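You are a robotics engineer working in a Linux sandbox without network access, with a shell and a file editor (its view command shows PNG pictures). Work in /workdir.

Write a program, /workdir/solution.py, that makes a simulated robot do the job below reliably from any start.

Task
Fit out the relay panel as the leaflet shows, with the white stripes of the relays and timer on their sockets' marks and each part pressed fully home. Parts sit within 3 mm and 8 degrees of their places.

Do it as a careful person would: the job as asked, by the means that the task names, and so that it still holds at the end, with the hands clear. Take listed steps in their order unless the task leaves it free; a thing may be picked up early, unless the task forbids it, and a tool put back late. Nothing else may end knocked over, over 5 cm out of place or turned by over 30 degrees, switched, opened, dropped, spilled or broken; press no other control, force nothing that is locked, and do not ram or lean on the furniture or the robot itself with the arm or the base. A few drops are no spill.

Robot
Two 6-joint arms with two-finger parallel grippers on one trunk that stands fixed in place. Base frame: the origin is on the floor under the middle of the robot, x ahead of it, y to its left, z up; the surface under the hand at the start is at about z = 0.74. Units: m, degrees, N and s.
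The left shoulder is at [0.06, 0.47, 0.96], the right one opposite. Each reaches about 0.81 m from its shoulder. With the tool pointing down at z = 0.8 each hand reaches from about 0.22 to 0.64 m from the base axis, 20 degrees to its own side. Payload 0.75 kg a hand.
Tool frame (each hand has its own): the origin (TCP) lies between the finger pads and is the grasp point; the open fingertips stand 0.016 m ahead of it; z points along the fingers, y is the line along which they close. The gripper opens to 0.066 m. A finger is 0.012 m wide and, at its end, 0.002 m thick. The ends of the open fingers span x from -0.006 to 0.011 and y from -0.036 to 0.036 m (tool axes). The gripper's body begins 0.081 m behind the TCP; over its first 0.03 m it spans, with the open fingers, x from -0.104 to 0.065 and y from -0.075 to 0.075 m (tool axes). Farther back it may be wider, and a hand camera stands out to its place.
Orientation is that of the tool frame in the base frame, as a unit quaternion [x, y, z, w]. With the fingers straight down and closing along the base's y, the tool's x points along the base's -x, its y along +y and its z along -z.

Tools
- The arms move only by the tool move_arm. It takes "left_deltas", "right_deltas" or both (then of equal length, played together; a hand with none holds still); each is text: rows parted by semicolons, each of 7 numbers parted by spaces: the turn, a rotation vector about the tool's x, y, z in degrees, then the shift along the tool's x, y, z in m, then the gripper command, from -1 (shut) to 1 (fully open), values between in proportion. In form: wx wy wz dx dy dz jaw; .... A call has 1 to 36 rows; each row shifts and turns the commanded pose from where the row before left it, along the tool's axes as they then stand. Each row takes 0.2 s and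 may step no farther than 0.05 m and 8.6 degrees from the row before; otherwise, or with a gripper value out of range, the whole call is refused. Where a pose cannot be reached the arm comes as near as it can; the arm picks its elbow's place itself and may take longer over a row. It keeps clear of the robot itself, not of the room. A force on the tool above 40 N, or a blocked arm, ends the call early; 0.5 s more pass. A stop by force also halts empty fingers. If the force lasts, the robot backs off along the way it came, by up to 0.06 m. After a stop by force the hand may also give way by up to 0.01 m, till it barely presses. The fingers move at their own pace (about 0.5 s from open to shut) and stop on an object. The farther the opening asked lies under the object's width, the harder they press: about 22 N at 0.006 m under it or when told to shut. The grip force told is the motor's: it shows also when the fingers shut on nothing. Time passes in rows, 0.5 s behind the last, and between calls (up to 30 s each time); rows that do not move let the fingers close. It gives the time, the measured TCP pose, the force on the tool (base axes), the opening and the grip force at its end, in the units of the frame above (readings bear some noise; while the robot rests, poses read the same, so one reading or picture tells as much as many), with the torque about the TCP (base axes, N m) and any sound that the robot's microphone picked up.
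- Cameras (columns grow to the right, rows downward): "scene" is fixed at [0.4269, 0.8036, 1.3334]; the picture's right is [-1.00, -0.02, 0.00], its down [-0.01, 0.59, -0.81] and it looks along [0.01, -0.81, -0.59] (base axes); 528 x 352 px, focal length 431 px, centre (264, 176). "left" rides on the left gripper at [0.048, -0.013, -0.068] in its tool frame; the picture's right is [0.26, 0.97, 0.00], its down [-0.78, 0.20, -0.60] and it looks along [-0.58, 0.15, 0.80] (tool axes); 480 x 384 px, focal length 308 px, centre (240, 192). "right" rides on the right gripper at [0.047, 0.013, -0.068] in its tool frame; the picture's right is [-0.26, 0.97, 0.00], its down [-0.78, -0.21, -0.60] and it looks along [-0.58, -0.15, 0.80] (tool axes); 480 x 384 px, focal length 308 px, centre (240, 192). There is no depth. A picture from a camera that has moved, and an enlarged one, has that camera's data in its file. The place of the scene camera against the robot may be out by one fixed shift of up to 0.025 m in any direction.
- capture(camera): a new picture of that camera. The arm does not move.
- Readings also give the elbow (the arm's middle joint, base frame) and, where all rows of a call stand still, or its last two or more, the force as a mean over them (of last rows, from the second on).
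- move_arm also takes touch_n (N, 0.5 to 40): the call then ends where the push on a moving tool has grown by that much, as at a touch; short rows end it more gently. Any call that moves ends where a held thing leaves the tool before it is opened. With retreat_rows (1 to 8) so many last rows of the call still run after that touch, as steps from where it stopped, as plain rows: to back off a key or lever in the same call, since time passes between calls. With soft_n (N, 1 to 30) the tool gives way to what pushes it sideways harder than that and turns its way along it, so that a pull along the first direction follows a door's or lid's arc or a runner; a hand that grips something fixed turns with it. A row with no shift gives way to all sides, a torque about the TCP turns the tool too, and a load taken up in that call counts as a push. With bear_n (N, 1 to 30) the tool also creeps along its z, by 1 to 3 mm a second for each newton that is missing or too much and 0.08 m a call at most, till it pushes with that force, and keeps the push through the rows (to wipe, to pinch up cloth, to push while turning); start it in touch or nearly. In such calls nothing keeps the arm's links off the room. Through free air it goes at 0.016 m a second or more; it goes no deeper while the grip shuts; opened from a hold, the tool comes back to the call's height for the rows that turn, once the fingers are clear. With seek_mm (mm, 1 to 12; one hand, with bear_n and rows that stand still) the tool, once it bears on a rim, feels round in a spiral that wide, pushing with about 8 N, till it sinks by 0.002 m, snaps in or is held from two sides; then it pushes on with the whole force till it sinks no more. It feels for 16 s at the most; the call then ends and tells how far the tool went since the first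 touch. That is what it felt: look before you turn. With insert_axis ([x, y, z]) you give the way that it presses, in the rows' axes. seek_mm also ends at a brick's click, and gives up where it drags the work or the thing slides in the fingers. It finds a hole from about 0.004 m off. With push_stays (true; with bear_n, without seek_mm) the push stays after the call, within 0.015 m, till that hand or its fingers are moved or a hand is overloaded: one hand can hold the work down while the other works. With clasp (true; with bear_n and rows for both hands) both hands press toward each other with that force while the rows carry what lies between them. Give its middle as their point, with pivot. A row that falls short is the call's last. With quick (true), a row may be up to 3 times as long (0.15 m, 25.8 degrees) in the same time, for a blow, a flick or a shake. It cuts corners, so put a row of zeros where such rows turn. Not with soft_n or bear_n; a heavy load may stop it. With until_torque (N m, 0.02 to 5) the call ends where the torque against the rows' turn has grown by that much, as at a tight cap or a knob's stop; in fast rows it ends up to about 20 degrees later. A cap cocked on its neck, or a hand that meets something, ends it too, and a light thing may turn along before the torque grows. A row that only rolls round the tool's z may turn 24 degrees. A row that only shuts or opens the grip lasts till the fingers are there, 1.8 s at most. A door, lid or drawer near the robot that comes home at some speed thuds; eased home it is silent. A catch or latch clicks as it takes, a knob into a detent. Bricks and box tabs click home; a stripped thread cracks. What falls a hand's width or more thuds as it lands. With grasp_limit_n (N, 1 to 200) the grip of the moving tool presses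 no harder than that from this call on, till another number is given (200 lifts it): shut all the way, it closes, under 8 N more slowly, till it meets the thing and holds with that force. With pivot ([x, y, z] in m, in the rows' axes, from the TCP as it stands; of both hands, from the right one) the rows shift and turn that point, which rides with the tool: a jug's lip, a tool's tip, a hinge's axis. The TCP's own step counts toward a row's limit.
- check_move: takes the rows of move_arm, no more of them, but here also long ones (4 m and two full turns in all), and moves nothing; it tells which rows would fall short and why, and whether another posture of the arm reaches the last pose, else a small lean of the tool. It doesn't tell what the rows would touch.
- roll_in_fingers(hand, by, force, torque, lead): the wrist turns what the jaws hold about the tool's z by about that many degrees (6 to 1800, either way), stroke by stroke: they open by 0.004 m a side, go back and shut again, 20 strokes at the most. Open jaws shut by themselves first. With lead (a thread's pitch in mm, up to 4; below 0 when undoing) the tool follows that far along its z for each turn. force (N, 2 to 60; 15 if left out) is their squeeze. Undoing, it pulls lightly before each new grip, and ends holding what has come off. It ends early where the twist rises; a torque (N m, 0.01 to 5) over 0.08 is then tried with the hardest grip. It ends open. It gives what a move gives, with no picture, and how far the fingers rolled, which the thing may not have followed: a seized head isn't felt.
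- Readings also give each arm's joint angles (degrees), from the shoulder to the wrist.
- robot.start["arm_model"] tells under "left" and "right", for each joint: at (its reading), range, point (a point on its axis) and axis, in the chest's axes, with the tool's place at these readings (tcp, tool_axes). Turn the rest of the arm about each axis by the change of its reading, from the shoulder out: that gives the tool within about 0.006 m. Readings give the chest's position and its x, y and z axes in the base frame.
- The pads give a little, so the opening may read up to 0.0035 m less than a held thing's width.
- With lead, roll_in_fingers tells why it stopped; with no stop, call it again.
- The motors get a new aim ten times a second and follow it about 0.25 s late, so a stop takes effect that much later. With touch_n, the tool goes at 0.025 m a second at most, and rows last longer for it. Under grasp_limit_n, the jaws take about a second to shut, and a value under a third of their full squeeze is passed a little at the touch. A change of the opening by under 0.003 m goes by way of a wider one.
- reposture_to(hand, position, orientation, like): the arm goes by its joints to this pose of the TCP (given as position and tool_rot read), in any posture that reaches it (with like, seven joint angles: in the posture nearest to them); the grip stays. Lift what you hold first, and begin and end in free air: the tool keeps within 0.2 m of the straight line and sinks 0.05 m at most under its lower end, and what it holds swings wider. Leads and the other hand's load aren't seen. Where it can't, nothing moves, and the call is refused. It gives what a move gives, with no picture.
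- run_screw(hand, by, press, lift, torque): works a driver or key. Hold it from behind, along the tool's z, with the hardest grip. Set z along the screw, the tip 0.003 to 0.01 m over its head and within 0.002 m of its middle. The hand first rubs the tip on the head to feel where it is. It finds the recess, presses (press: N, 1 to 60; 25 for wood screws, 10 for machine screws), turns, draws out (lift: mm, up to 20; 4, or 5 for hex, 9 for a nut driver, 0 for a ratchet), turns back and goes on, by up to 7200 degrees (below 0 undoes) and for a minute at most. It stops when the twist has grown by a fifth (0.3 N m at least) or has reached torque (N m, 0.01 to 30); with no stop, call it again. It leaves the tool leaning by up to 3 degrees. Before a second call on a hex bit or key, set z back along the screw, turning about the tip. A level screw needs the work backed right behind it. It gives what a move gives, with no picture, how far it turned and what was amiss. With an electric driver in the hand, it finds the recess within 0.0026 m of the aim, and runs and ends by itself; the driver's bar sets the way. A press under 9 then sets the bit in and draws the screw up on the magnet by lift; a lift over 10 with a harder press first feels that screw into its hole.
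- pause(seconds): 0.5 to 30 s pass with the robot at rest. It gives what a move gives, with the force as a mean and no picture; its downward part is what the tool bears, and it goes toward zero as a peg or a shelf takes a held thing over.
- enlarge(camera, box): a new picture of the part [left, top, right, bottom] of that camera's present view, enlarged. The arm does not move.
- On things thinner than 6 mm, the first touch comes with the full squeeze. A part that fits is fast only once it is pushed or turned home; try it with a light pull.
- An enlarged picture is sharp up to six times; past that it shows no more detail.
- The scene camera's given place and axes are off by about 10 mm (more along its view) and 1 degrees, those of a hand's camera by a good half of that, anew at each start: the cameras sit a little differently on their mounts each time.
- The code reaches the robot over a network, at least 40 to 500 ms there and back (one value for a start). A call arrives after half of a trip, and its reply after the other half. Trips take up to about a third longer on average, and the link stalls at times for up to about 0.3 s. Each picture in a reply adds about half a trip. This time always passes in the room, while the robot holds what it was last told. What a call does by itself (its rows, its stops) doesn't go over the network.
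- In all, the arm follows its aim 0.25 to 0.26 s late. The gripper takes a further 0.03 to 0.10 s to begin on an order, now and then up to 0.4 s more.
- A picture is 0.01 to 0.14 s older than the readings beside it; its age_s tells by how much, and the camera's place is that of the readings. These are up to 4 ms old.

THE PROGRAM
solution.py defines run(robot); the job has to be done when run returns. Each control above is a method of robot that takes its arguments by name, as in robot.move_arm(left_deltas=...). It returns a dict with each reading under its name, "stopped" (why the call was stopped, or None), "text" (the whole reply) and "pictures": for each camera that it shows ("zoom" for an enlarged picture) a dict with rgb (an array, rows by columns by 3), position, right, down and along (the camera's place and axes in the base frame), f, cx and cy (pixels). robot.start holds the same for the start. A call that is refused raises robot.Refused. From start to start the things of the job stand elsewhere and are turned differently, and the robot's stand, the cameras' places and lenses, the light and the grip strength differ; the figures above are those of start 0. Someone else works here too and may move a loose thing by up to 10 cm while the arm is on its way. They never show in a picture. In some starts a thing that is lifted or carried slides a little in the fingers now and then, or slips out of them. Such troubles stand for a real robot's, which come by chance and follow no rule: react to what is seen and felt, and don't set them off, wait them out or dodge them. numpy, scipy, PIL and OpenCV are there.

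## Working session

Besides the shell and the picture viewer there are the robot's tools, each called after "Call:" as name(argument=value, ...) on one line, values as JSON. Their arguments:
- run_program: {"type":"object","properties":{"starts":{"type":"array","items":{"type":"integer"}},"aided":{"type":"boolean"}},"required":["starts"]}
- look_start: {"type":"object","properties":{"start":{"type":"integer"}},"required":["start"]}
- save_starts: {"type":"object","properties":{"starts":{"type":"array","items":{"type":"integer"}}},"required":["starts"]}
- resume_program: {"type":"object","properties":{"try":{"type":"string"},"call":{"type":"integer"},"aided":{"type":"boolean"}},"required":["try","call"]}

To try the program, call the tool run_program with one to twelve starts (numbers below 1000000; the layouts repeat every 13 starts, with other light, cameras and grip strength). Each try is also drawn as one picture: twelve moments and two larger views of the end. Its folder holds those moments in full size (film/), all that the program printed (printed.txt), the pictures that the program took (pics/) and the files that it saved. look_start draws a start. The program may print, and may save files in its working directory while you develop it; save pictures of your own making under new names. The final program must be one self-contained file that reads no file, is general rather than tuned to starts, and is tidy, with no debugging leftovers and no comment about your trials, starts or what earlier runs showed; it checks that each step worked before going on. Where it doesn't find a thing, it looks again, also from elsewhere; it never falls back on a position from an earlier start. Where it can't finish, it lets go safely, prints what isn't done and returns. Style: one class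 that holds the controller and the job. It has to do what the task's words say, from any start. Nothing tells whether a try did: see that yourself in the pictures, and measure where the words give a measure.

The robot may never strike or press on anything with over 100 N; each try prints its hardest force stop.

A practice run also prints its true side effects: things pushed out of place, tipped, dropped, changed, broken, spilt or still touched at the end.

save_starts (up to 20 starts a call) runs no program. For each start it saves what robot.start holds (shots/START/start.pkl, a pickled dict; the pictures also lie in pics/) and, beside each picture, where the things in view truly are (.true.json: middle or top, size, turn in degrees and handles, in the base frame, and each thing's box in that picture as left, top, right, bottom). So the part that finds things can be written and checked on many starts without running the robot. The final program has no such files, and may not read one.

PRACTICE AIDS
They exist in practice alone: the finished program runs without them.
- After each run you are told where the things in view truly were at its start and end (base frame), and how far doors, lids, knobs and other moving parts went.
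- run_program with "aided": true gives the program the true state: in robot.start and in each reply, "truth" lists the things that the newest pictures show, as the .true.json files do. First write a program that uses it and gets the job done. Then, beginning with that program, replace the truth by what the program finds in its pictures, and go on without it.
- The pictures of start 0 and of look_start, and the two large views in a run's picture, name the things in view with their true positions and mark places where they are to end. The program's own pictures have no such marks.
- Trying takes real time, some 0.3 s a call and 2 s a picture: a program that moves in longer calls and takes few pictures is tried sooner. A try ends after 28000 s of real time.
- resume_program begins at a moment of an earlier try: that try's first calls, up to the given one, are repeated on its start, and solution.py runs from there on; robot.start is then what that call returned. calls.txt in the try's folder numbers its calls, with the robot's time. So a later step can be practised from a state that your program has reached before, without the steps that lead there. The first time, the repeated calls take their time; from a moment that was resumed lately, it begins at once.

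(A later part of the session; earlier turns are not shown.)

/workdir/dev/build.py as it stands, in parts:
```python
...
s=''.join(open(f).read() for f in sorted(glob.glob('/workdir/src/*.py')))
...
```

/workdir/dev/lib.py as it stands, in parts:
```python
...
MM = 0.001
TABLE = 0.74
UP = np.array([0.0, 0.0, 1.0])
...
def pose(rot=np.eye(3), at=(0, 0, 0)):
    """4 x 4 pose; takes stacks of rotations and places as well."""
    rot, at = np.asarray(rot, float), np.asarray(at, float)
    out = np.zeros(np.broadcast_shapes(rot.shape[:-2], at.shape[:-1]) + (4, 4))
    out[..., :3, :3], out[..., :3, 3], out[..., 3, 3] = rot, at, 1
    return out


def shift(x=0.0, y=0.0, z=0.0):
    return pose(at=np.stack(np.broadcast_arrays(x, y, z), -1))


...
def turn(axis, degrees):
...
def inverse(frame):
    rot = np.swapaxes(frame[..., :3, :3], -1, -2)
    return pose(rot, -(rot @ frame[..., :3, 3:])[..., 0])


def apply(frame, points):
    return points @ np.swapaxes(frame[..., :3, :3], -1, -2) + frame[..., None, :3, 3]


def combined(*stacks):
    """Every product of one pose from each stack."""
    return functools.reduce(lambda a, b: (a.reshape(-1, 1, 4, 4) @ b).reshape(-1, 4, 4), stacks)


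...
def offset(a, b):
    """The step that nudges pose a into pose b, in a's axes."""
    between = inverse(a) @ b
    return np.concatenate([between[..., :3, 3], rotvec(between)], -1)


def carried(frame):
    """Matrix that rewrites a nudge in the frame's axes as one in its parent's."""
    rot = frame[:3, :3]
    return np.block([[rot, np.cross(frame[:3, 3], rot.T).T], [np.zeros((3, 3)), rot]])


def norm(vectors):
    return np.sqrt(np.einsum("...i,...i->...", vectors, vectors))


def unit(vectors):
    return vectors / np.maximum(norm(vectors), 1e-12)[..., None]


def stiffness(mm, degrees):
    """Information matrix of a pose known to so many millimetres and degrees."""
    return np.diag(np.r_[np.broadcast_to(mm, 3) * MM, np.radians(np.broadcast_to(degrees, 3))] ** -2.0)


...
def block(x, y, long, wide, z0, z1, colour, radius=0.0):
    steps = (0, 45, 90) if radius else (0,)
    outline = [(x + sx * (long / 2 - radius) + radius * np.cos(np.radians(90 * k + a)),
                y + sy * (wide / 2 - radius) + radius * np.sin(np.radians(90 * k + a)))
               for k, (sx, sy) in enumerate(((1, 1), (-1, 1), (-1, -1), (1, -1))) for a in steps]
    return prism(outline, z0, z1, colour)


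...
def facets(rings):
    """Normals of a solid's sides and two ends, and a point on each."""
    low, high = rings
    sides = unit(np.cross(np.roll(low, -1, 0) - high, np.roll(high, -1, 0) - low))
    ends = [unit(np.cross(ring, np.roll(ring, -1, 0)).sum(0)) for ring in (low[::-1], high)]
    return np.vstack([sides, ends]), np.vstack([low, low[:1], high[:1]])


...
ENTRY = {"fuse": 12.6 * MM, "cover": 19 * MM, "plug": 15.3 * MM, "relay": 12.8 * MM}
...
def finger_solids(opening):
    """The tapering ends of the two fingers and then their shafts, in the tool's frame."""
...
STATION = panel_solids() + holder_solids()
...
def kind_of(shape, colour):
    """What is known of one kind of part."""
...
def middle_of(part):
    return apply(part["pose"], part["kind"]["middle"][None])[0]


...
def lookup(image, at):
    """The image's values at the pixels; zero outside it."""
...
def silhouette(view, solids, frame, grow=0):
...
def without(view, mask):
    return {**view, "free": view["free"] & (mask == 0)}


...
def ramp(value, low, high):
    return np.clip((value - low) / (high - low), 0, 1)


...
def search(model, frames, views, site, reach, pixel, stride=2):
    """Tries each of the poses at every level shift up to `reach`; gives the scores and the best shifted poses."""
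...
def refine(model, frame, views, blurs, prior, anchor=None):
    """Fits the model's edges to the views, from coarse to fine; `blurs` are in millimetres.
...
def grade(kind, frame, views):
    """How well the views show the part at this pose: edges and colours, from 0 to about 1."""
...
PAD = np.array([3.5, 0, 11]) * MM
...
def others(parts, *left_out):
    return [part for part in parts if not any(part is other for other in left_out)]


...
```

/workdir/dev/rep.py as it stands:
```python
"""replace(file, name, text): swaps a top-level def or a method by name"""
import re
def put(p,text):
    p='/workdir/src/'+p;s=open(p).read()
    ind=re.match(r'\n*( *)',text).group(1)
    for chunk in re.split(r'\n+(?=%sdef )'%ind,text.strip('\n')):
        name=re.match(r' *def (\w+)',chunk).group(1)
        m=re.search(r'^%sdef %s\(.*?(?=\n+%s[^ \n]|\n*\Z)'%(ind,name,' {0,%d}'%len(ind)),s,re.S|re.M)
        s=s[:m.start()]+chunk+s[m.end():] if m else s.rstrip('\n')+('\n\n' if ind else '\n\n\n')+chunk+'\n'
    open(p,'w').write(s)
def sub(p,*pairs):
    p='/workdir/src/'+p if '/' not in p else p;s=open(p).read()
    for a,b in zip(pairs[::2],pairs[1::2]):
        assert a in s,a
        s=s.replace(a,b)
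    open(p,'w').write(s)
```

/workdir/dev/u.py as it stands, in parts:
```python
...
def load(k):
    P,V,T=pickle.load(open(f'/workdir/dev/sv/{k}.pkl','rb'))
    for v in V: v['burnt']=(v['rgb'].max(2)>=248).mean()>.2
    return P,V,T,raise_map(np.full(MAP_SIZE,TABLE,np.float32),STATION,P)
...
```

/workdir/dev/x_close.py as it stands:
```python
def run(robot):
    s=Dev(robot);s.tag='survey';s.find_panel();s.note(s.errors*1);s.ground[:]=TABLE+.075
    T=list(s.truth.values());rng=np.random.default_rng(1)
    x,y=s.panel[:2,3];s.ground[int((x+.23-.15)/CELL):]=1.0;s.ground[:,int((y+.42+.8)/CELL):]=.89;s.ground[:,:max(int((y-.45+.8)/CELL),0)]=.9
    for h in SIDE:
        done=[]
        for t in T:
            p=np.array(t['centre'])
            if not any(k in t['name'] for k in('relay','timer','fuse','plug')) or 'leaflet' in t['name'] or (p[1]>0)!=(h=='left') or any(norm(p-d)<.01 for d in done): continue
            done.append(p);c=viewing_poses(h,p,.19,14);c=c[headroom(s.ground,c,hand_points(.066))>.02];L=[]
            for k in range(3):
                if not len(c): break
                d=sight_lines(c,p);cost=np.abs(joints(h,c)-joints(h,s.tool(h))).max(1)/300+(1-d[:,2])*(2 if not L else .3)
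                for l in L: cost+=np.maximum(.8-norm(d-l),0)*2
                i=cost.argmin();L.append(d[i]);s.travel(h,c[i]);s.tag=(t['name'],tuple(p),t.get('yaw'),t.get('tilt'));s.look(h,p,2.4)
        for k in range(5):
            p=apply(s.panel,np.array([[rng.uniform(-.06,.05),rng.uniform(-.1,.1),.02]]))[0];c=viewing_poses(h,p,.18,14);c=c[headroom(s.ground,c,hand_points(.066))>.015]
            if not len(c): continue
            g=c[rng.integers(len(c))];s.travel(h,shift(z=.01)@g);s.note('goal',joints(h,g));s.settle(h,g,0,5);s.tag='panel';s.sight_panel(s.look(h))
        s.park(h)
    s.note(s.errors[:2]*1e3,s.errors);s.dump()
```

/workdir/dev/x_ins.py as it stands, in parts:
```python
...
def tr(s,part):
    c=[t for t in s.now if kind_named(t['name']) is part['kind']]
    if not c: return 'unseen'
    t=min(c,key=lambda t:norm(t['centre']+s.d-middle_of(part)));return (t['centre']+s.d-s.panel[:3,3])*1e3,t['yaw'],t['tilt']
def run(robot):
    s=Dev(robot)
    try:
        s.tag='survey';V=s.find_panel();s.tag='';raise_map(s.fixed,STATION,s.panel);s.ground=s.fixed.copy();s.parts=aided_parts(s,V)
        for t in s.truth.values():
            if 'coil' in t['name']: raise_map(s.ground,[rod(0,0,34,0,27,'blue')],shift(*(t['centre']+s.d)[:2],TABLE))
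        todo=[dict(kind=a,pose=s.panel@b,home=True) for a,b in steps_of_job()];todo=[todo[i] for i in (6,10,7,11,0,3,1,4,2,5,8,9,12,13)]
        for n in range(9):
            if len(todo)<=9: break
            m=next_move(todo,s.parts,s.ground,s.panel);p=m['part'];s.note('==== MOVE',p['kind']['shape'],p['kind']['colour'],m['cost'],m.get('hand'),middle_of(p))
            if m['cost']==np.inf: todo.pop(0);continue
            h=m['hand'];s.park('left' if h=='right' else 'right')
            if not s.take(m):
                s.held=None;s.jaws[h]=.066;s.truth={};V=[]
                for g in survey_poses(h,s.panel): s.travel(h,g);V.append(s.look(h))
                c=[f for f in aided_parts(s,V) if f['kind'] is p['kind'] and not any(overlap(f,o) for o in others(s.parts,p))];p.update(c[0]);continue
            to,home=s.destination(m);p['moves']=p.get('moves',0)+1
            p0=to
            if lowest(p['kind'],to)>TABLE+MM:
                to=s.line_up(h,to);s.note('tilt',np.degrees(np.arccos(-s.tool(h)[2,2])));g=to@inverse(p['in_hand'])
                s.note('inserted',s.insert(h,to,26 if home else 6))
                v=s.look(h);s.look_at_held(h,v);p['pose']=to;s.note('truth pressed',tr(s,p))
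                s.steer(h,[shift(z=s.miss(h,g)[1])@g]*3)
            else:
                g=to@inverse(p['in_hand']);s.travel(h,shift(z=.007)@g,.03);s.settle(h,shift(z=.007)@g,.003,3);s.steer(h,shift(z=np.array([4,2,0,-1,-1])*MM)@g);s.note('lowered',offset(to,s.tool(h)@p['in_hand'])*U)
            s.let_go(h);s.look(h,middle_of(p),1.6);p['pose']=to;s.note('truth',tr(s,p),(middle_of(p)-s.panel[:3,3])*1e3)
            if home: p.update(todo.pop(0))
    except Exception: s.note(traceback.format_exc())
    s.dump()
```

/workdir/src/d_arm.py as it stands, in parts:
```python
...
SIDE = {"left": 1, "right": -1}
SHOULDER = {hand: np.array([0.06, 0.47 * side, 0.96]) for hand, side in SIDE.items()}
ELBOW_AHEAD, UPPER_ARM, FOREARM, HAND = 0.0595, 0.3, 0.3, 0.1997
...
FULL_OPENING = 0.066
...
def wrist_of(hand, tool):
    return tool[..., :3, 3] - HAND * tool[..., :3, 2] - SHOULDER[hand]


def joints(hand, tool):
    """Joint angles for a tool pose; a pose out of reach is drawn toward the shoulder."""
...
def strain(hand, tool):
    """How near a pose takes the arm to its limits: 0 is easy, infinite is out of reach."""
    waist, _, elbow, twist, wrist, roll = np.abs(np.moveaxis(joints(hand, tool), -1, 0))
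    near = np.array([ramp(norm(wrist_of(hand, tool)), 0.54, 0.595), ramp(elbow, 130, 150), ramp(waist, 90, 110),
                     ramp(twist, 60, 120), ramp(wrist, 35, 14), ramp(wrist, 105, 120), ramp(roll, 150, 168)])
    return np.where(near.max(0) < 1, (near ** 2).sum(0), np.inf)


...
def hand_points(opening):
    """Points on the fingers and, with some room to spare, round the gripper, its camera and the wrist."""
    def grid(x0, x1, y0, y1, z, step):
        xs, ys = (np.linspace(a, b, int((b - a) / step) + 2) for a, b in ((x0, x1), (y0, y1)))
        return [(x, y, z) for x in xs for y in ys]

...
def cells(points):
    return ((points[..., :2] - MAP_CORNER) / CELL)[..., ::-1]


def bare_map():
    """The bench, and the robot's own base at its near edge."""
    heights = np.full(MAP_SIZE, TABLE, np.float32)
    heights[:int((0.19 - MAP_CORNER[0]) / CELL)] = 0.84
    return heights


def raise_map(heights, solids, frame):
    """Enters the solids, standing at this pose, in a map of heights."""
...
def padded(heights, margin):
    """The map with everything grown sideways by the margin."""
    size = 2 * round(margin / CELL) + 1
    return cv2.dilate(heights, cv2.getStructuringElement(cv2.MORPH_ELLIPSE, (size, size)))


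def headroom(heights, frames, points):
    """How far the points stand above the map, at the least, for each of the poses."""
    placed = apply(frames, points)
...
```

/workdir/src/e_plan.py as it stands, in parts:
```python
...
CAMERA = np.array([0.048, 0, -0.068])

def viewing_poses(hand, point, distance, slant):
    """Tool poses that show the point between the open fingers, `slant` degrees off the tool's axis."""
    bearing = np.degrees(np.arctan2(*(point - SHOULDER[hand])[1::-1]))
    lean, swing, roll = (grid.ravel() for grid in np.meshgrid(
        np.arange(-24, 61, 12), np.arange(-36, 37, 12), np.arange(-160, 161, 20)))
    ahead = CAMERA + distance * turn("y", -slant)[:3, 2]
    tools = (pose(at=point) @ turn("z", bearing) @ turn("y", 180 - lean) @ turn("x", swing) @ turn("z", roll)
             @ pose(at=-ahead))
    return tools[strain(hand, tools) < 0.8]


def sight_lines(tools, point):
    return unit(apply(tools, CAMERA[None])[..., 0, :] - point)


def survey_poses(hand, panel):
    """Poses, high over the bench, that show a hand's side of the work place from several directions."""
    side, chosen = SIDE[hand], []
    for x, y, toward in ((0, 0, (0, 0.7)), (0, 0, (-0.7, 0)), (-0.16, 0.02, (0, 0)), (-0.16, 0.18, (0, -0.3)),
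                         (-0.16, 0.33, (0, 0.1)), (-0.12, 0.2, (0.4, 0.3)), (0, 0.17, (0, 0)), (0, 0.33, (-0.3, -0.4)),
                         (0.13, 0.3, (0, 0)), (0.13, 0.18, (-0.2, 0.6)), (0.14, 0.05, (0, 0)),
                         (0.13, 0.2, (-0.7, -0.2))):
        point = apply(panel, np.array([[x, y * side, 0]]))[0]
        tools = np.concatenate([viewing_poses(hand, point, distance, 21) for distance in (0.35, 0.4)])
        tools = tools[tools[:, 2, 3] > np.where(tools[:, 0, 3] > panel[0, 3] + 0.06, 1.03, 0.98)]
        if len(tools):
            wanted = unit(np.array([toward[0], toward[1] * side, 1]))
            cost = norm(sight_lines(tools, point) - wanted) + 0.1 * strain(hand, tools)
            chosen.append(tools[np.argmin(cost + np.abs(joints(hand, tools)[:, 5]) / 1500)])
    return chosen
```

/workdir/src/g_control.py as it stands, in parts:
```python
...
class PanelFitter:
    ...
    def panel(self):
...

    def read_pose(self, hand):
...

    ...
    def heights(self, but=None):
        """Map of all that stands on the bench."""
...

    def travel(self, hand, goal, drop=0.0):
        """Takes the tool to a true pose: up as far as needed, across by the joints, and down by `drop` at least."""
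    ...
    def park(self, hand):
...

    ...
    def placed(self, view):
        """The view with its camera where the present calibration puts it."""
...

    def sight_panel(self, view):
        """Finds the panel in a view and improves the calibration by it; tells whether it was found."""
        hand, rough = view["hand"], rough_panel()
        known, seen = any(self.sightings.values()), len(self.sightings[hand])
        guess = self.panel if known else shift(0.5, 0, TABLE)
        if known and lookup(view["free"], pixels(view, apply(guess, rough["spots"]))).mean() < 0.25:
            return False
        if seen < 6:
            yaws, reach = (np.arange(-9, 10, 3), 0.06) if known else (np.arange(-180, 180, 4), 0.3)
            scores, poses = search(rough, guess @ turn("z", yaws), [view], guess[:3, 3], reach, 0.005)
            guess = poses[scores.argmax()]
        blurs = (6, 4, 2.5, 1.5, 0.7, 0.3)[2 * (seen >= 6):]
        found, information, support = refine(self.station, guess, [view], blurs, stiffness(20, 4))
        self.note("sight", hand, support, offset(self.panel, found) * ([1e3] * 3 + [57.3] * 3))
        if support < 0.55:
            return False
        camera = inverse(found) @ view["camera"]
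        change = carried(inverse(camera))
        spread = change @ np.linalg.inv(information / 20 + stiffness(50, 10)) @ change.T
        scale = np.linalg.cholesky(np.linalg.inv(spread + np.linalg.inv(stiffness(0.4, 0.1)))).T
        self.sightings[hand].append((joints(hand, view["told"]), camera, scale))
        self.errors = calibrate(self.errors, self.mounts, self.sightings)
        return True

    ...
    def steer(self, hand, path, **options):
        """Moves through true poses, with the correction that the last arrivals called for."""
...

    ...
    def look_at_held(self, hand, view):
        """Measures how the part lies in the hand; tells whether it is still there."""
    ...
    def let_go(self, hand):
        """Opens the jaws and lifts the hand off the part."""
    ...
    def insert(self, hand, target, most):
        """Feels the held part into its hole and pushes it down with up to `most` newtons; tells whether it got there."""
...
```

View /workdir/view/a.png

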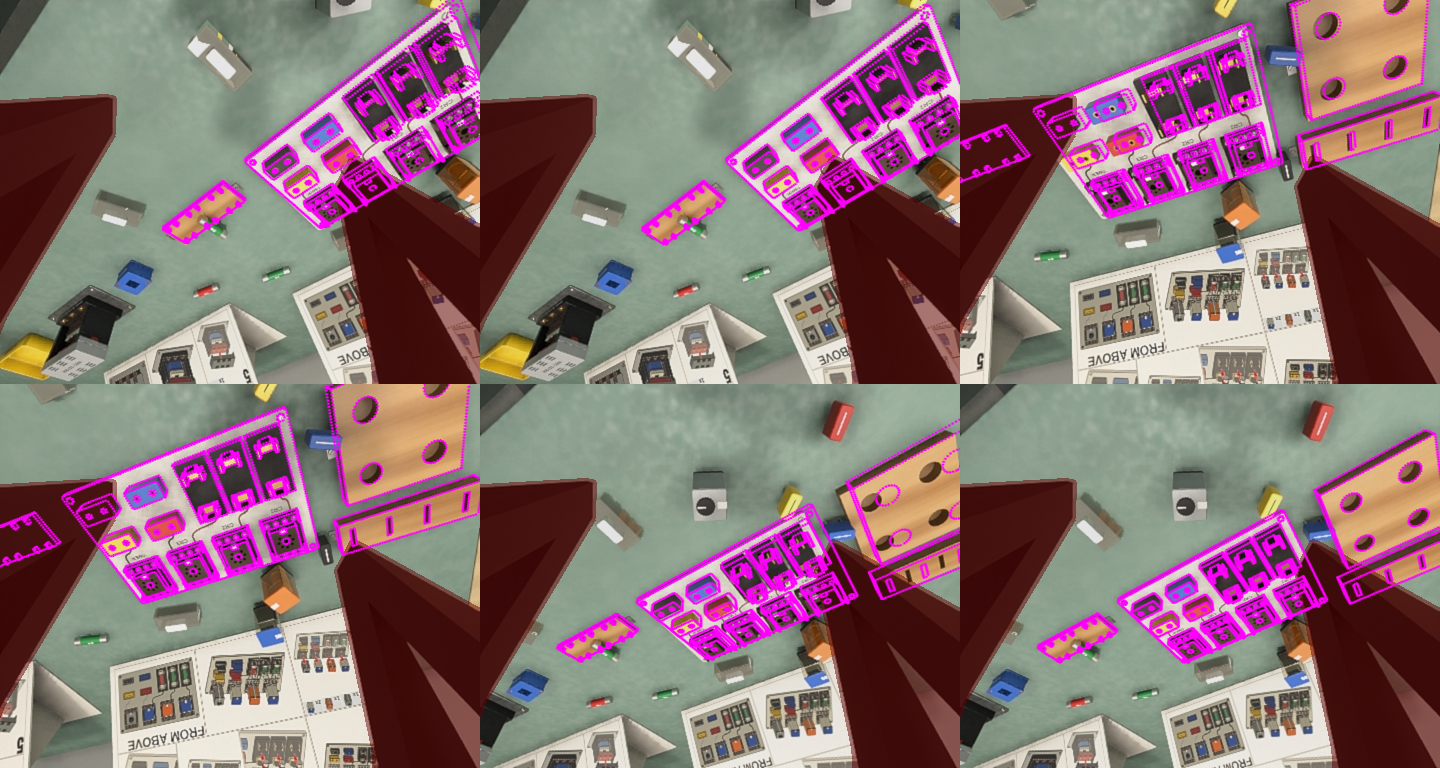

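```bash
cd /workdir && python3 - <<'E'
import sys;sys.path.insert(0,'dev')
from rep import *
put('e_plan.py','''
def viewing_poses(hand, point, distance, slant):
    """Tool poses that show the point between the open fingers, `slant` degrees off the tool's axis."""
    bearing = np.degrees(np.arctan2(*(point - SHOULDER[hand])[1::-1]))
    lean, swing, roll = (grid.ravel() for grid in np.meshgrid(
        np.arange(-24, 85, 12), np.arange(-36, 37, 12), np.arange(-160, 161, 20)))
    ahead = CAMERA + distance * turn("y", -slant)[:3, 2]
    tools = (pose(at=point) @ turn("z", bearing) @ turn("y", 180 - lean) @ turn("x", swing) @ turn("z", roll)
             @ pose(at=-ahead))
    return tools[strain(hand, tools) < 0.8]

def arm_points(hand, tool):
    """Points along the middle of an arm, from its shoulder to its tool."""
    angles = joints(hand, tool)
    elbow = turn("z", angles[..., 0]) @ turn("y", angles[..., 1]) @ shift(ELBOW_AHEAD, 0, UPPER_ARM)
    knots = [0 * elbow[..., :3, 3], elbow[..., :3, 3], wrist_of(hand, tool), tool[..., :3, 3] - SHOULDER[hand]]
    return SHOULDER[hand] + np.concatenate([np.linspace(a, b, 6, axis=-2) for a, b in zip(knots, knots[1:])], -2)

def hand_solids(opening):
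    """The fingers, the gripper with its cameras and the wrist, in the tool's frame."""
    return finger_solids(opening) + [
        block(0, 0, 48, opening / MM + 64, -72, -50, "black"), block(-7, 0, 64, 162, -98, -72, "black"),
        block(56, 0, 24, 56, -92, -64, "black"), block(-82, 0, 80, 50, -140, -92, "black"),
        block(-12, 0, 64, 66, -240, -98, "black")]

def in_sight(eyes, points, heights, blockers=()):
    """For each eye, the share of the points that neither things on the bench nor the solids hide from it."""
    rays = unit(eyes[:, None] - points)
    steps = points[:, None] + rays[:, :, None] * np.r_[np.arange(6, 60, 6), np.arange(60, 220, 16)][:, None] * MM
    clear = steps[..., 2] > lookup(heights, cells(steps))
    for rings in blockers:
        normals, anchors = facets(rings)
        clear &= (steps @ normals.T > (normals * anchors).sum(1) + 2 * MM).any(-1)
    return clear.all(-1).mean(-1)

def lookout(hand, points, heights, busy=None, shun=(), elevation=40):
    """The best pose from which a hand's camera sees the points, from another side than the eyes in `shun`.

    `busy` is the other hand's pose and opening, if that hand is at work there.
    """
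    site = points.mean(0)
    tools = np.concatenate([viewing_poses(hand, site, distance, 21) for distance in (0.2, 0.27, 0.35, 0.45)])
    eyes = apply(tools, CAMERA[None])[:, 0]
    lines = unit(eyes - site)
    costs = (norm(eyes - site) + np.abs(np.degrees(np.arcsin(lines[:, 2])) - elevation) / 60
             + 0.3 * strain(hand, tools) + np.abs(joints(hand, tools)[:, 5]) / 1500)
    for eye in shun:
        costs += ramp(lines @ unit(eye - site), 0.5, 1) ** 2
    if busy:
        apart = norm(arm_points(hand, tools)[:, :, None] - arm_points(OTHER[hand], busy[0])).min((1, 2))
        costs[apart < 0.19] = np.inf
    costs[tools[:, 2, 3] < TABLE + 0.11] = np.inf
    index = np.argsort(costs)[:min(np.isfinite(costs).sum(), 700)]
    index = index[headroom(padded(heights, 0.03), tools[index], hand_points(FULL_OPENING)[::3]) > 0.04]
    if not len(index):
        return None
    blockers = [apply(busy[0], rings) for rings, _ in hand_solids(busy[1])] if busy else ()
    return tools[index[np.argmin(costs[index] - 2.5 * in_sight(eyes[index], points, heights, blockers))]]
''')
sub('d_arm.py','SHOULDER = {','OTHER = {"left": "right", "right": "left"}\nSHOULDER = {')
sub('g_control.py','''            guess = poses[scores.argmax()]
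        blurs = (6, 4, 2.5, 1.5, 0.7, 0.3)[2 * (seen >= 6):]
        found, information, support = refine(self.station, guess, [view], blurs, stiffness(20, 4))
''','''            near = combined(poses[scores.argmax()], shift(z=np.array([-0.012, 0, 0.012])),
                            *(turn(axis, [-3, 0, 3]) for axis in "xyz"))
            scores, poses = search(rough, near, [view], near[0, :3, 3], 0.02, 0.003)
            guess = poses[scores.argmax()]
        found, information, support = refine(self.station, guess, [view], (2.5, 2, 1.5, 0.7, 0.3), stiffness(20, 4))
''','support < 0.55','support < 0.58')
put('g_control.py','''
    def aligned(self, view, masked):
        """The view with its camera put right by what it shows of the panel, apart from these solids at their poses."""
        clear = view
        for solids, frame in masked:
            clear = without(clear, silhouette(view, solids, frame, 4))
        seen, _, support = refine(self.station, self.panel, [clear], (2.5, 1.5, 0.8, 0.4, 0.25), stiffness(1.5, 0.4))
        self.note("   aligned", view.get("n"), support, offset(self.panel, seen) * U)
        view.setdefault("fits", []).append(("station", None, seen))
        change = self.panel @ inverse(seen) if support > 0.5 else np.eye(4)
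        return {**view, "camera": change @ view["camera"], "tool": change @ view["tool"], "change": change}

    def watch(self, hand, frame):
        """Takes the other hand to where it sees, from the side, a held part's foot at this pose."""
        corners = self.held["kind"]["rough"]["points"]
        foot = corners[np.argsort(corners[:, 2])[:len(corners) // 2]]
        tool = self.tool(hand)
        goal = lookout(OTHER[hand], apply(frame, foot[::len(foot) // 20]), self.heights(),
                       (tool, self.reading[hand + "_opening"]), apply(tool, CAMERA[None]), 33)
        return goal is not None and self.travel(OTHER[hand], goal)

    def measure(self, hand):
        """Finds the held part against the panel with both cameras; gives how well they show it."""
        part, tool = self.held, self.tool(hand)
        kind, start = part["kind"], tool @ part["in_hand"]
        gripper = hand_solids(self.reading[hand + "_opening"])
        masked = [(kind["solids"], start)] + [(one["kind"]["solids"], one["pose"]) for one in others(self.parts, part)]
        middle = apply(start, kind["middle"][None])[0]
        side = self.look(OTHER[hand], middle - [0, 0, 0.02], norm(self.tool(OTHER[hand])[:3, 3] - middle) * 8 + 0.6)
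        views = [self.aligned(view, masked)
                 for view in (self.look(hand), without(side, silhouette(side, gripper, tool, 6)))]
        axes = carried(pose(at=-PAD) @ part["in_hand"])
        prior = axes.T @ stiffness((3, 1, 3), (2, 8, 3)) @ axes
        fits = []
        for pitch in (0, -10, 10, -20, 20):
            frame = tool @ pose(at=PAD) @ turn("y", pitch) @ pose(at=-PAD) @ part["in_hand"]
            frame = refine(kind["rough"], frame, views, (2.5, 1.5, 0.8), prior)[0]
            frame, _, support = refine(kind["fine"], frame, views, (0.6, 0.3, 0.2), prior)
            fits.append((support, frame))
        support, frame = max(fits, key=lambda fit: fit[0])
        self.note("measure", np.array([fit[0] for fit in fits]), grade(kind, frame, views[1:]), axes @ offset(start, frame) * U)
        side["fits"] = views[1]["fits"]
        for view in views:
            view["fits"].append((kind["shape"], kind["colour"], inverse(view["change"]) @ frame))
        part["in_hand"] = inverse(tool) @ frame
        return support

    def settle(self, hand, goal, within, tries, point=PAD, way=UP):
        """Corrects the command, step by step, till a point of the tool rests at its goal."""
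        for attempt in range(tries):
            aside, height = self.miss(hand, goal, point, way)
            askew = offset(goal, self.tool(hand))[3:]
            square = norm(askew) < np.radians(1.2) or attempt > 1
            self.note("settle", aside * 1e3, height * 1e3, askew * 57.3)
            if square and norm(aside) < within and height < 0.0012:
                return True
            self.bias[:3] -= 0.7 * aside + way * (0.8 * height if height > 0.001 else 0)
            self.bias[3:] -= 0 if square else 0.7 * askew
            self.steer(hand, [goal] * 2)
        return False

    def line_up(self, hand, target):
        """Holds the part just above a place on the panel or a holder."""
        part = self.held
        above = shift(z=ENTRY[part["kind"]["shape"]] + 0.005) @ target
        self.travel(hand, shift(z=0.006) @ above @ inverse(part["in_hand"]), 0.03)
        self.note("watch", self.watch(hand, above), self.tool(OTHER[hand])[:3, 3])
        for attempt in range(3):
            self.measure(hand)
            miss = offset(above, self.tool(hand) @ part["in_hand"])
            self.note("line miss", miss * U)
            goal = above @ inverse(part["in_hand"])
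            if norm(miss[3:]) > np.radians(3) or miss[2] < -0.003:
                self.steer(hand, shift(z=np.array([20, 34, 34, 26, 16, 7, 3, 3]) * MM) @ goal)
            self.settle(hand, goal, 0.001, 5, part["in_hand"][:3, 3])
            if attempt and norm(miss[:2]) < 0.003:
                break
        return target
''')
E
cat > dev/x_base.py <<'E'
import pickle,time,traceback
np.set_printoptions(precision=2,suppress=True,linewidth=200)
U=np.array([1e3]*3+[57.3]*3)
class Dev(PanelFitter):
    def __init__(s,robot):
        s.logf=open('log.txt','w');s.views=[];s.moves=[];s.truth={};s.tag='';s.now=[]
        class R:
            def __getattr__(_,n):
                f=getattr(robot,n)
                if n not in('capture','enlarge'): return f
                def g(**k):
                    r=f(**k);t=r.get('truth') or [];s.now=t['things'] if isinstance(t,dict) else t
                    for t in s.now:
                        if 'centre' in t: s.truth[t['name'],tuple(np.round(t['centre'],2))]=t
                    return r
                return g
        super().__init__(R())
    def note(s,*w): print('%.0f'%s.reading['time'],*['%.2f'%x if isinstance(x,(float,np.floating)) else x for x in w],file=s.logf,flush=True)
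    def look(s,*a,**k):
        v=super().look(*a,**k);v['tag']=s.tag;v['truth']=s.now;v['n']=len(s.views);v['fits']=[];v['t']=s.reading['time'];s.views.append(v);return v
    def play(s,h,o,**k):
        a=s.aim[h];r=super().play(h,o,**k);s.moves.append((h,np.array([a,*o]),s.read_pose(h),s.aim_known[h],s.reading[h+'_wrist_force'],s.reading[h+'_ft_torque'],s.reading['time']))
        if not r: s.note('STOPPED',str(s.reading['stopped'])[:200],[l for l in s.reading['text'].split('\n') if 'short' in l])
        return r
    def dump(s):
        V=[{**s.placed(v),'rgb':cv2.imencode('.png',v['rgb'])[1].ravel(),'free':cv2.imencode('.png',v['free'])[1].ravel()} for v in s.views]
        pickle.dump(dict(views=V,panel=s.panel,truth=s.truth,moves=s.moves,errors=s.errors,sightings=s.sightings,mounts=s.mounts),open('data.pkl','wb'))
E
python3 - <<'E'
import sys;sys.path.insert(0,'/workdir/dev')
from rep import *
sub('/workdir/dev/x_ins.py','''                s.note('inserted',s.insert(h,to,26 if home else 6))
                v=s.look(h);s.look_at_held(h,v);p['pose']=to;s.note('truth pressed',tr(s,p))
                s.steer(h,[shift(z=s.miss(h,g)[1])@g]*3)
''','''                for k in range(3):
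                    p['pose']=to;s.note('truth before',tr(s,p),(middle_of(dict(kind=p['kind'],pose=s.tool(h)@p['in_hand']))-s.panel[:3,3])*1e3,'pre',offset(to,s.tool(h)@p['in_hand'])*U)
                    ih=p['in_hand'];s.play(h,[s.aim[h]]*3,bear_n=18 if home else 6,seek_mm=4,insert_axis=(-s.read_pose(h)[2,:3]*0-s.tool(h)[2,:3]).tolist())
                    s.note('SEEK',[l for l in s.reading['text'].split('\\n') if not l.startswith(('left_','right_','chest','time'))],offset(to,s.tool(h)@ih)*U,s.reading[h+'_wrist_force'])
                    s.aim[h]=s.read_pose(h);s.aim_known[h]=False;snap='snap' in s.reading.get('heard','')
                    s.measure(h);o=offset(to,s.tool(h)@p['in_hand']);s.note('truth pressed',tr(s,p),o*U)
                    if snap or o[2]<.007: break
                    s.play(h,shift(z=np.array([.01,.02,.03,.04]))@s.aim[h]);s.line_up(h,to)
''',"s.let_go(h);","s.let_go(h);s.park(OTHER[h]);")
E
python3 dev/build.py dev/x_base.py dev/x_ins.py && python3 - <<'E'
exec(open('/workdir/dev/u.py').read())
D=pickle.load(open('/workdir/runs/020_start57/data.pkl','rb'))
H=raise_map(bare_map(),STATION,D['panel'])
for n in (32,41,47,53):
    v=D['views'][n];a,b,T=v['fits'][0];kd=kind_of(a,b);t=time.time()
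    g=lookout('right',apply(T,kd['rough']['points'][::12]),H,(v['tool'],.02),[v['camera'][:3,3]],33);print(time.time()-t,g[:3,3],T[:3,3],joints('right',g))
E
```

```text
0.12361907958984375 [ 0.51 -0.19  0.95] [0.5  0.03 0.79] [ 17.21  37.15  64.85  42.79  82.38 -46.62]
0.11428642272949219 [ 0.53 -0.06  0.97] [0.57 0.16 0.78] [ 34.73  36.54  61.07  26.48  53.41 -70.31]
0.1094517707824707 [ 0.51 -0.18  0.91] [ 0.51 -0.03  0.78] [ 18.01  36.87  74.48  44.85  72.55 -49.94]
0.11675262451171875 [ 0.52 -0.12  0.97] [0.57 0.1  0.78] [ 30.29  27.02  77.28  29.82  48.21 -76.06]
```

Call:
run_program(starts=[54,56,57,63,64,61], aided=true)

```text
start 54: the program ran to its end; ended at 506 s after 253 calls; force stops 0; side effects: none; picture: runs/021_start54/film.png
truly, at the start (base frame, m): blue topped relay middle [0.698, 0.194, 0.772], turned -180.0 degrees; orange relay middle [0.637, 0.227, 0.772], turned 25.0 degrees; blue topped relay middle [0.717, 0.364, 0.772], turned 73.0 degrees; grey timer middle [0.35, 0.212, 0.774], turned 149.0 degrees; green fuse middle [0.491, -0.079, 0.755], turned 92.0 degrees; green fuse middle [0.658, -0.086, 0.747], turned 166.0 degrees; red fuse middle [0.604, -0.207, 0.747], turned 167.0 degrees; clear fuse cover middle [0.658, 0.067, 0.758], turned -11.0 degrees; clear fuse cover middle [0.377, -0.15, 0.758], turned 111.0 degrees; clear fuse cover middle [0.328, 0.094, 0.758], turned 93.0 degrees; red link plug middle [0.359, 0.354, 0.759], turned 137.0 degrees; yellow link plug middle [0.411, 0.28, 0.759], turned -50.0 degrees; blue link plug middle [0.478, 0.316, 0.759], turned -114.0 degrees; black link plug middle [0.609, 0.295, 0.759], turned -1.0 degrees
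truly, at the end (base frame, m): blue topped relay middle [0.698, 0.194, 0.772], turned -180.0 degrees; orange relay middle [0.58, 0.191, 0.788], turned -90.0 degrees; blue topped relay middle [0.58, 0.253, 0.784], turned -90.0 degrees; grey timer middle [0.35, 0.212, 0.774], turned 149.0 degrees; green fuse middle [0.488, 0.262, 0.77], turned 90.0 degrees; green fuse middle [0.658, -0.086, 0.747], turned 166.0 degrees; clear fuse cover middle [0.658, 0.067, 0.758], turned -11.0 degrees; clear fuse cover middle [0.377, -0.15, 0.758], turned 111.0 degrees; clear fuse cover middle [0.328, 0.094, 0.758], turned 93.0 degrees; blue link plug middle [0.478, 0.316, 0.759], turned -114.0 degrees; black link plug middle [0.609, 0.295, 0.759], turned -1.0 degrees; grey arc cover middle [0.5, -0.42, 0.83], turned -90.0 degrees; leaflet middle [0.833, 0.105, 0.873], turned -92.0 degrees; red armature middle [0.5, -0.42, 0.812], turned -90.0 degrees; white coil retainer middle [0.5, -0.42, 0.79], turned -90.0 degrees; burnt coil middle [0.5, -0.42, 0.773], turned -90.0 degrees

start 56: the program ran to its end; ended at 571 s after 243 calls; force stops 0; side effects: none; picture: runs/021_start56/film.png
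truly, at the start (base frame, m): blue topped relay middle [0.387, 0.117, 0.756], turned -85.0 degrees; orange relay middle [0.32, 0.307, 0.772], turned 23.0 degrees; blue topped relay middle [0.633, -0.003, 0.772], turned -141.0 degrees; grey timer middle [0.348, 0.241, 0.774], turned -122.0 degrees; green fuse middle [0.569, -0.213, 0.747], turned 149.0 degrees; green fuse middle [0.556, -0.106, 0.747], turned 62.0 degrees; red fuse middle [0.309, -0.12, 0.747], turned -169.0 degrees; clear fuse cover middle [0.307, -0.199, 0.758], turned -36.0 degrees; clear fuse cover middle [0.412, -0.296, 0.758], turned -145.0 degrees; clear fuse cover middle [0.338, 0.004, 0.758], turned -18.0 degrees; red link plug middle [0.417, 0.376, 0.759], turned 128.0 degrees; yellow link plug middle [0.714, 0.347, 0.759], turned -159.0 degrees; blue link plug middle [0.659, 0.174, 0.759], turned -141.0 degrees; black link plug middle [0.66, 0.308, 0.746], turned -35.0 degrees; new blue coil middle [0.485, -0.36, 0.753], turned -82.0 degrees; grey arc cover middle [0.5, -0.52, 0.83], turned -90.0 degrees
truly, at the end (base frame, m): blue topped relay middle [0.58, 0.153, 0.785], turned -90.0 degrees; orange relay middle [0.58, 0.091, 0.785], turned -90.0 degrees; blue topped relay middle [0.633, -0.003, 0.772], turned -141.0 degrees; grey timer middle [0.348, 0.241, 0.774], turned -122.0 degrees; green fuse middle [0.489, 0.162, 0.77], turned -90.0 degrees; red fuse middle [0.309, -0.12, 0.747], turned -169.0 degrees; clear fuse cover middle [0.307, -0.199, 0.758], turned -36.0 degrees; clear fuse cover middle [0.412, -0.296, 0.758], turned -145.0 degrees; clear fuse cover middle [0.338, 0.004, 0.758], turned -18.0 degrees; red link plug middle [0.512, 0.024, 0.774], turned -90.0 degrees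; yellow link plug middle [0.512, -0.036, 0.771], turned 90.0 degrees; blue link plug middle [0.659, 0.174, 0.759], turned -141.0 degrees; black link plug middle [0.66, 0.308, 0.746], turned -35.0 degrees; leaflet middle [0.794, -0.013, 0.873], turned -89.0 degrees; grey arc cover middle [0.5, -0.52, 0.83], turned -90.0 degrees; red armature middle [0.5, -0.52, 0.812], turned -90.0 degrees

start 57: the program ran to its end; ended at 523 s after 266 calls; force stops 0; side effects: none; picture: runs/021_start57/film.png
truly, at the start (base frame, m): blue topped relay middle [0.322, 0.125, 0.772], turned 57.0 degrees; orange relay middle [0.354, 0.022, 0.772], turned 92.0 degrees; blue topped relay middle [0.397, 0.39, 0.772], turned 51.0 degrees; grey timer middle [0.688, 0.125, 0.756], turned 177.0 degrees; green fuse middle [0.648, -0.148, 0.747], turned -70.0 degrees; green fuse middle [0.564, -0.107, 0.747], turned 65.0 degrees; red fuse middle [0.428, -0.045, 0.752], turned 104.0 degrees; clear fuse cover middle [0.562, -0.179, 0.758], turned 102.0 degrees; clear fuse cover middle [0.641, -0.079, 0.758], turned 178.0 degrees; clear fuse cover middle [0.544, -0.256, 0.758], turned 167.0 degrees; red link plug middle [0.618, 0.214, 0.762], turned 0.0 degrees; yellow link plug middle [0.383, 0.144, 0.759], turned 27.0 degrees; blue link plug middle [0.446, 0.204, 0.759], turned 46.0 degrees; black link plug middle [0.353, 0.222, 0.759], turned 50.0 degrees; new blue coil middle [0.485, -0.36, 0.753], turned -82.0 degrees
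truly, at the end (base frame, m): blue topped relay middle [0.322, 0.125, 0.772], turned 57.0 degrees; orange relay middle [0.578, 0.092, 0.789], turned -90.0 degrees; blue topped relay middle [0.58, 0.153, 0.785], turned -90.0 degrees; grey timer middle [0.332, -0.074, 0.756], turned -105.0 degrees; green fuse middle [0.648, -0.148, 0.747], turned -70.0 degrees; green fuse middle [0.489, 0.162, 0.77], turned -90.0 degrees; red fuse middle [0.428, -0.045, 0.752], turned 104.0 degrees; clear fuse cover middle [0.562, -0.179, 0.758], turned 102.0 degrees; clear fuse cover middle [0.641, -0.079, 0.758], turned 178.0 degrees; clear fuse cover middle [0.544, -0.256, 0.758], turned 167.0 degrees; red link plug middle [0.512, 0.024, 0.775], turned -90.0 degrees; yellow link plug middle [0.512, -0.037, 0.775], turned 90.0 degrees; blue link plug middle [0.446, 0.204, 0.759], turned 46.0 degrees; black link plug middle [0.353, 0.222, 0.759], turned 50.0 degrees; leaflet middle [0.825, 0.04, 0.873], turned -88.0 degrees; grey arc cover middle [0.5, -0.52, 0.83], turned -90.0 degrees

start 63: the program ran to its end; ended at 618 s after 291 calls; force stops 0; side effects: none; picture: runs/021_start63/film.png
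truly, at the start (base frame, m): blue topped relay middle [0.476, 0.066, 0.772], turned 147.0 degrees; orange relay middle [0.544, 0.375, 0.756], turned 64.0 degrees; blue topped relay middle [0.35, 0.154, 0.772], turned -117.0 degrees; grey timer middle [0.652, 0.376, 0.756], turned -16.0 degrees; green fuse middle [0.539, -0.128, 0.747], turned 89.0 degrees; green fuse middle [0.407, -0.166, 0.747], turned 35.0 degrees; red fuse middle [0.587, -0.295, 0.747], turned 16.0 degrees; clear fuse cover middle [0.446, -0.26, 0.758], turned 11.0 degrees; clear fuse cover middle [0.637, -0.187, 0.758], turned -86.0 degrees; clear fuse cover middle [0.454, -0.384, 0.758], turned -91.0 degrees; red link plug middle [0.436, 0.3, 0.759], turned 126.0 degrees; yellow link plug middle [0.654, -0.14, 0.759], turned 74.0 degrees; blue link plug middle [0.722, 0.298, 0.759], turned -64.0 degrees; black link plug middle [0.481, -0.007, 0.759], turned -111.0 degrees
truly, at the end (base frame, m): blue topped relay middle [0.632, 0.103, 0.788], turned -90.0 degrees; orange relay middle [0.629, 0.041, 0.788], turned -90.0 degrees; blue topped relay middle [0.35, 0.154, 0.772], turned -117.0 degrees; grey timer middle [0.652, 0.376, 0.756], turned -16.0 degrees; green fuse middle [0.539, -0.128, 0.747], turned 89.0 degrees; green fuse middle [0.539, 0.112, 0.77], turned 90.0 degrees; red fuse middle [0.587, -0.295, 0.747], turned 16.0 degrees; clear fuse cover middle [0.446, -0.26, 0.758], turned 11.0 degrees; clear fuse cover middle [0.637, -0.187, 0.758], turned -86.0 degrees; clear fuse cover middle [0.454, -0.384, 0.758], turned -91.0 degrees; red link plug middle [0.562, -0.025, 0.775], turned 90.0 degrees; yellow link plug middle [0.562, -0.086, 0.771], turned 90.0 degrees; blue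 link plug middle [0.722, 0.298, 0.759], turned -64.0 degrees; leaflet middle [0.892, 0.065, 0.873], turned -94.0 degrees; grey arc cover middle [0.55, -0.57, 0.83], turned -90.0 degrees; red armature middle [0.55, -0.57, 0.812], turned -90.0 degrees

start 64: the program ran to its end; ended at 771 s after 384 calls; force stops 19, the hardest at 57 N; side effects: none; picture: runs/021_start64/film.png
truly, at the start (base frame, m): blue topped relay middle [0.363, 0.265, 0.772], turned -129.0 degrees; orange relay middle [0.545, 0.375, 0.756], turned -116.0 degrees; blue topped relay middle [0.469, 0.212, 0.777], turned -90.0 degrees; grey timer middle [0.631, 0.119, 0.774], turned -74.0 degrees; green fuse middle [0.604, -0.155, 0.747], turned -13.0 degrees; green fuse middle [0.583, -0.335, 0.747], turned -177.0 degrees; red fuse middle [0.397, -0.136, 0.747], turned -13.0 degrees; clear fuse cover middle [0.407, 0.015, 0.758], turned -134.0 degrees; clear fuse cover middle [0.645, -0.261, 0.758], turned 4.0 degrees; clear fuse cover middle [0.331, -0.315, 0.758], turned -88.0 degrees; red link plug middle [0.67, 0.293, 0.759], turned -103.0 degrees; yellow link plug middle [0.652, -0.127, 0.759], turned 77.0 degrees; blue link plug middle [0.465, 0.15, 0.759], turned -25.0 degrees; black link plug middle [0.312, 0.066, 0.759], turned 125.0 degrees; new blue coil middle [0.485, -0.41, 0.753], turned -82.0 degrees; grey arc cover middle [0.5, -0.57, 0.83], turned -90.0 degrees
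truly, at the end (base frame, m): blue topped relay middle [0.363, 0.265, 0.772], turned -129.0 degrees; orange relay middle [0.583, 0.041, 0.79], turned -90.0 degrees; blue topped relay middle [0.58, 0.102, 0.789], turned -90.0 degrees; grey timer middle [0.631, 0.119, 0.774], turned -74.0 degrees; green fuse middle [0.604, -0.155, 0.747], turned -13.0 degrees; green fuse middle [0.583, -0.335, 0.747], turned -177.0 degrees; red fuse middle [0.397, -0.136, 0.747], turned -13.0 degrees; clear fuse cover middle [0.407, 0.015, 0.758], turned -134.0 degrees; clear fuse cover middle [0.645, -0.261, 0.758], turned 4.0 degrees; clear fuse cover middle [0.331, -0.315, 0.758], turned -88.0 degrees; red link plug middle [0.512, -0.026, 0.775], turned -90.0 degrees; yellow link plug middle [0.512, -0.085, 0.774], turned 90.0 degrees; blue link plug middle [0.465, 0.15, 0.759], turned -25.0 degrees; black link plug middle [0.312, 0.066, 0.759], turned 125.0 degrees; leaflet middle [0.846, 0.051, 0.873], turned -84.0 degrees; grey arc cover middle [0.5, -0.57, 0.83], turned -90.0 degrees

start 61: the program ran to its end; ended at 486 s after 227 calls; force stops 0; side effects: none; picture: runs/021_start61/film.png
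truly, at the start (base frame, m): blue topped relay middle [0.517, 0.228, 0.756], turned 22.0 degrees; orange relay middle [0.346, 0.078, 0.772], turned -147.0 degrees; blue topped relay middle [0.397, -0.061, 0.772], turned -126.0 degrees; grey timer middle [0.574, 0.024, 0.768], turned 0.0 degrees; green fuse middle [0.427, -0.147, 0.752], turned 125.0 degrees; green fuse middle [0.386, -0.424, 0.747], turned -137.0 degrees; red fuse middle [0.291, -0.246, 0.747], turned 97.0 degrees; clear fuse cover middle [0.546, -0.463, 0.758], turned 102.0 degrees; clear fuse cover middle [0.391, -0.279, 0.758], turned -45.0 degrees; clear fuse cover middle [0.611, -0.329, 0.758], turned -117.0 degrees; red link plug middle [0.309, -0.133, 0.759], turned -26.0 degrees; yellow link plug middle [0.349, -0.082, 0.759], turned -101.0 degrees; blue link plug middle [0.514, 0.012, 0.749], turned -22.0 degrees; black link plug middle [0.665, -0.153, 0.759], turned -8.0 degrees; new blue coil middle [0.485, -0.56, 0.753], turned -82.0 degrees; leaflet middle [0.818, -0.134, 0.873], turned -95.0 degrees
truly, at the end (base frame, m): blue topped relay middle [0.517, 0.228, 0.756], turned 22.0 degrees; orange relay middle [0.58, -0.108, 0.789], turned -90.0 degrees; blue topped relay middle [0.581, -0.046, 0.788], turned -90.0 degrees; grey timer middle [0.574, 0.024, 0.768], turned 0.0 degrees; green fuse middle [0.427, -0.147, 0.752], turned 125.0 degrees; green fuse middle [0.489, -0.038, 0.77], turned 90.0 degrees; red fuse middle [0.291, -0.246, 0.747], turned 97.0 degrees; clear fuse cover middle [0.546, -0.463, 0.758], turned 102.0 degrees; clear fuse cover middle [0.391, -0.279, 0.758], turned -45.0 degrees; clear fuse cover middle [0.611, -0.329, 0.758], turned -117.0 degrees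; red link plug middle [0.512, -0.175, 0.771], turned -90.0 degrees; yellow link plug middle [0.512, -0.236, 0.771], turned -90.0 degrees; blue link plug middle [0.514, 0.012, 0.749], turned -22.0 degrees; black link plug middle [0.665, -0.153, 0.759], turned -8.0 degrees; leaflet middle [0.818, -0.134, 0.873], turned -95.0 degrees; blue work shirt middle [0.517, 0.423, 0.784], its own corners (two of the hem, then the upper outer ends) [[0.423, 0.415, 0.744], [0.527, 0.442, 0.742], [0.436, 0.294, 0.752], [0.448, 0.482, 0.741]], the middle of its top edge [0.627, 0.391, 0.744], 12% lying open
```

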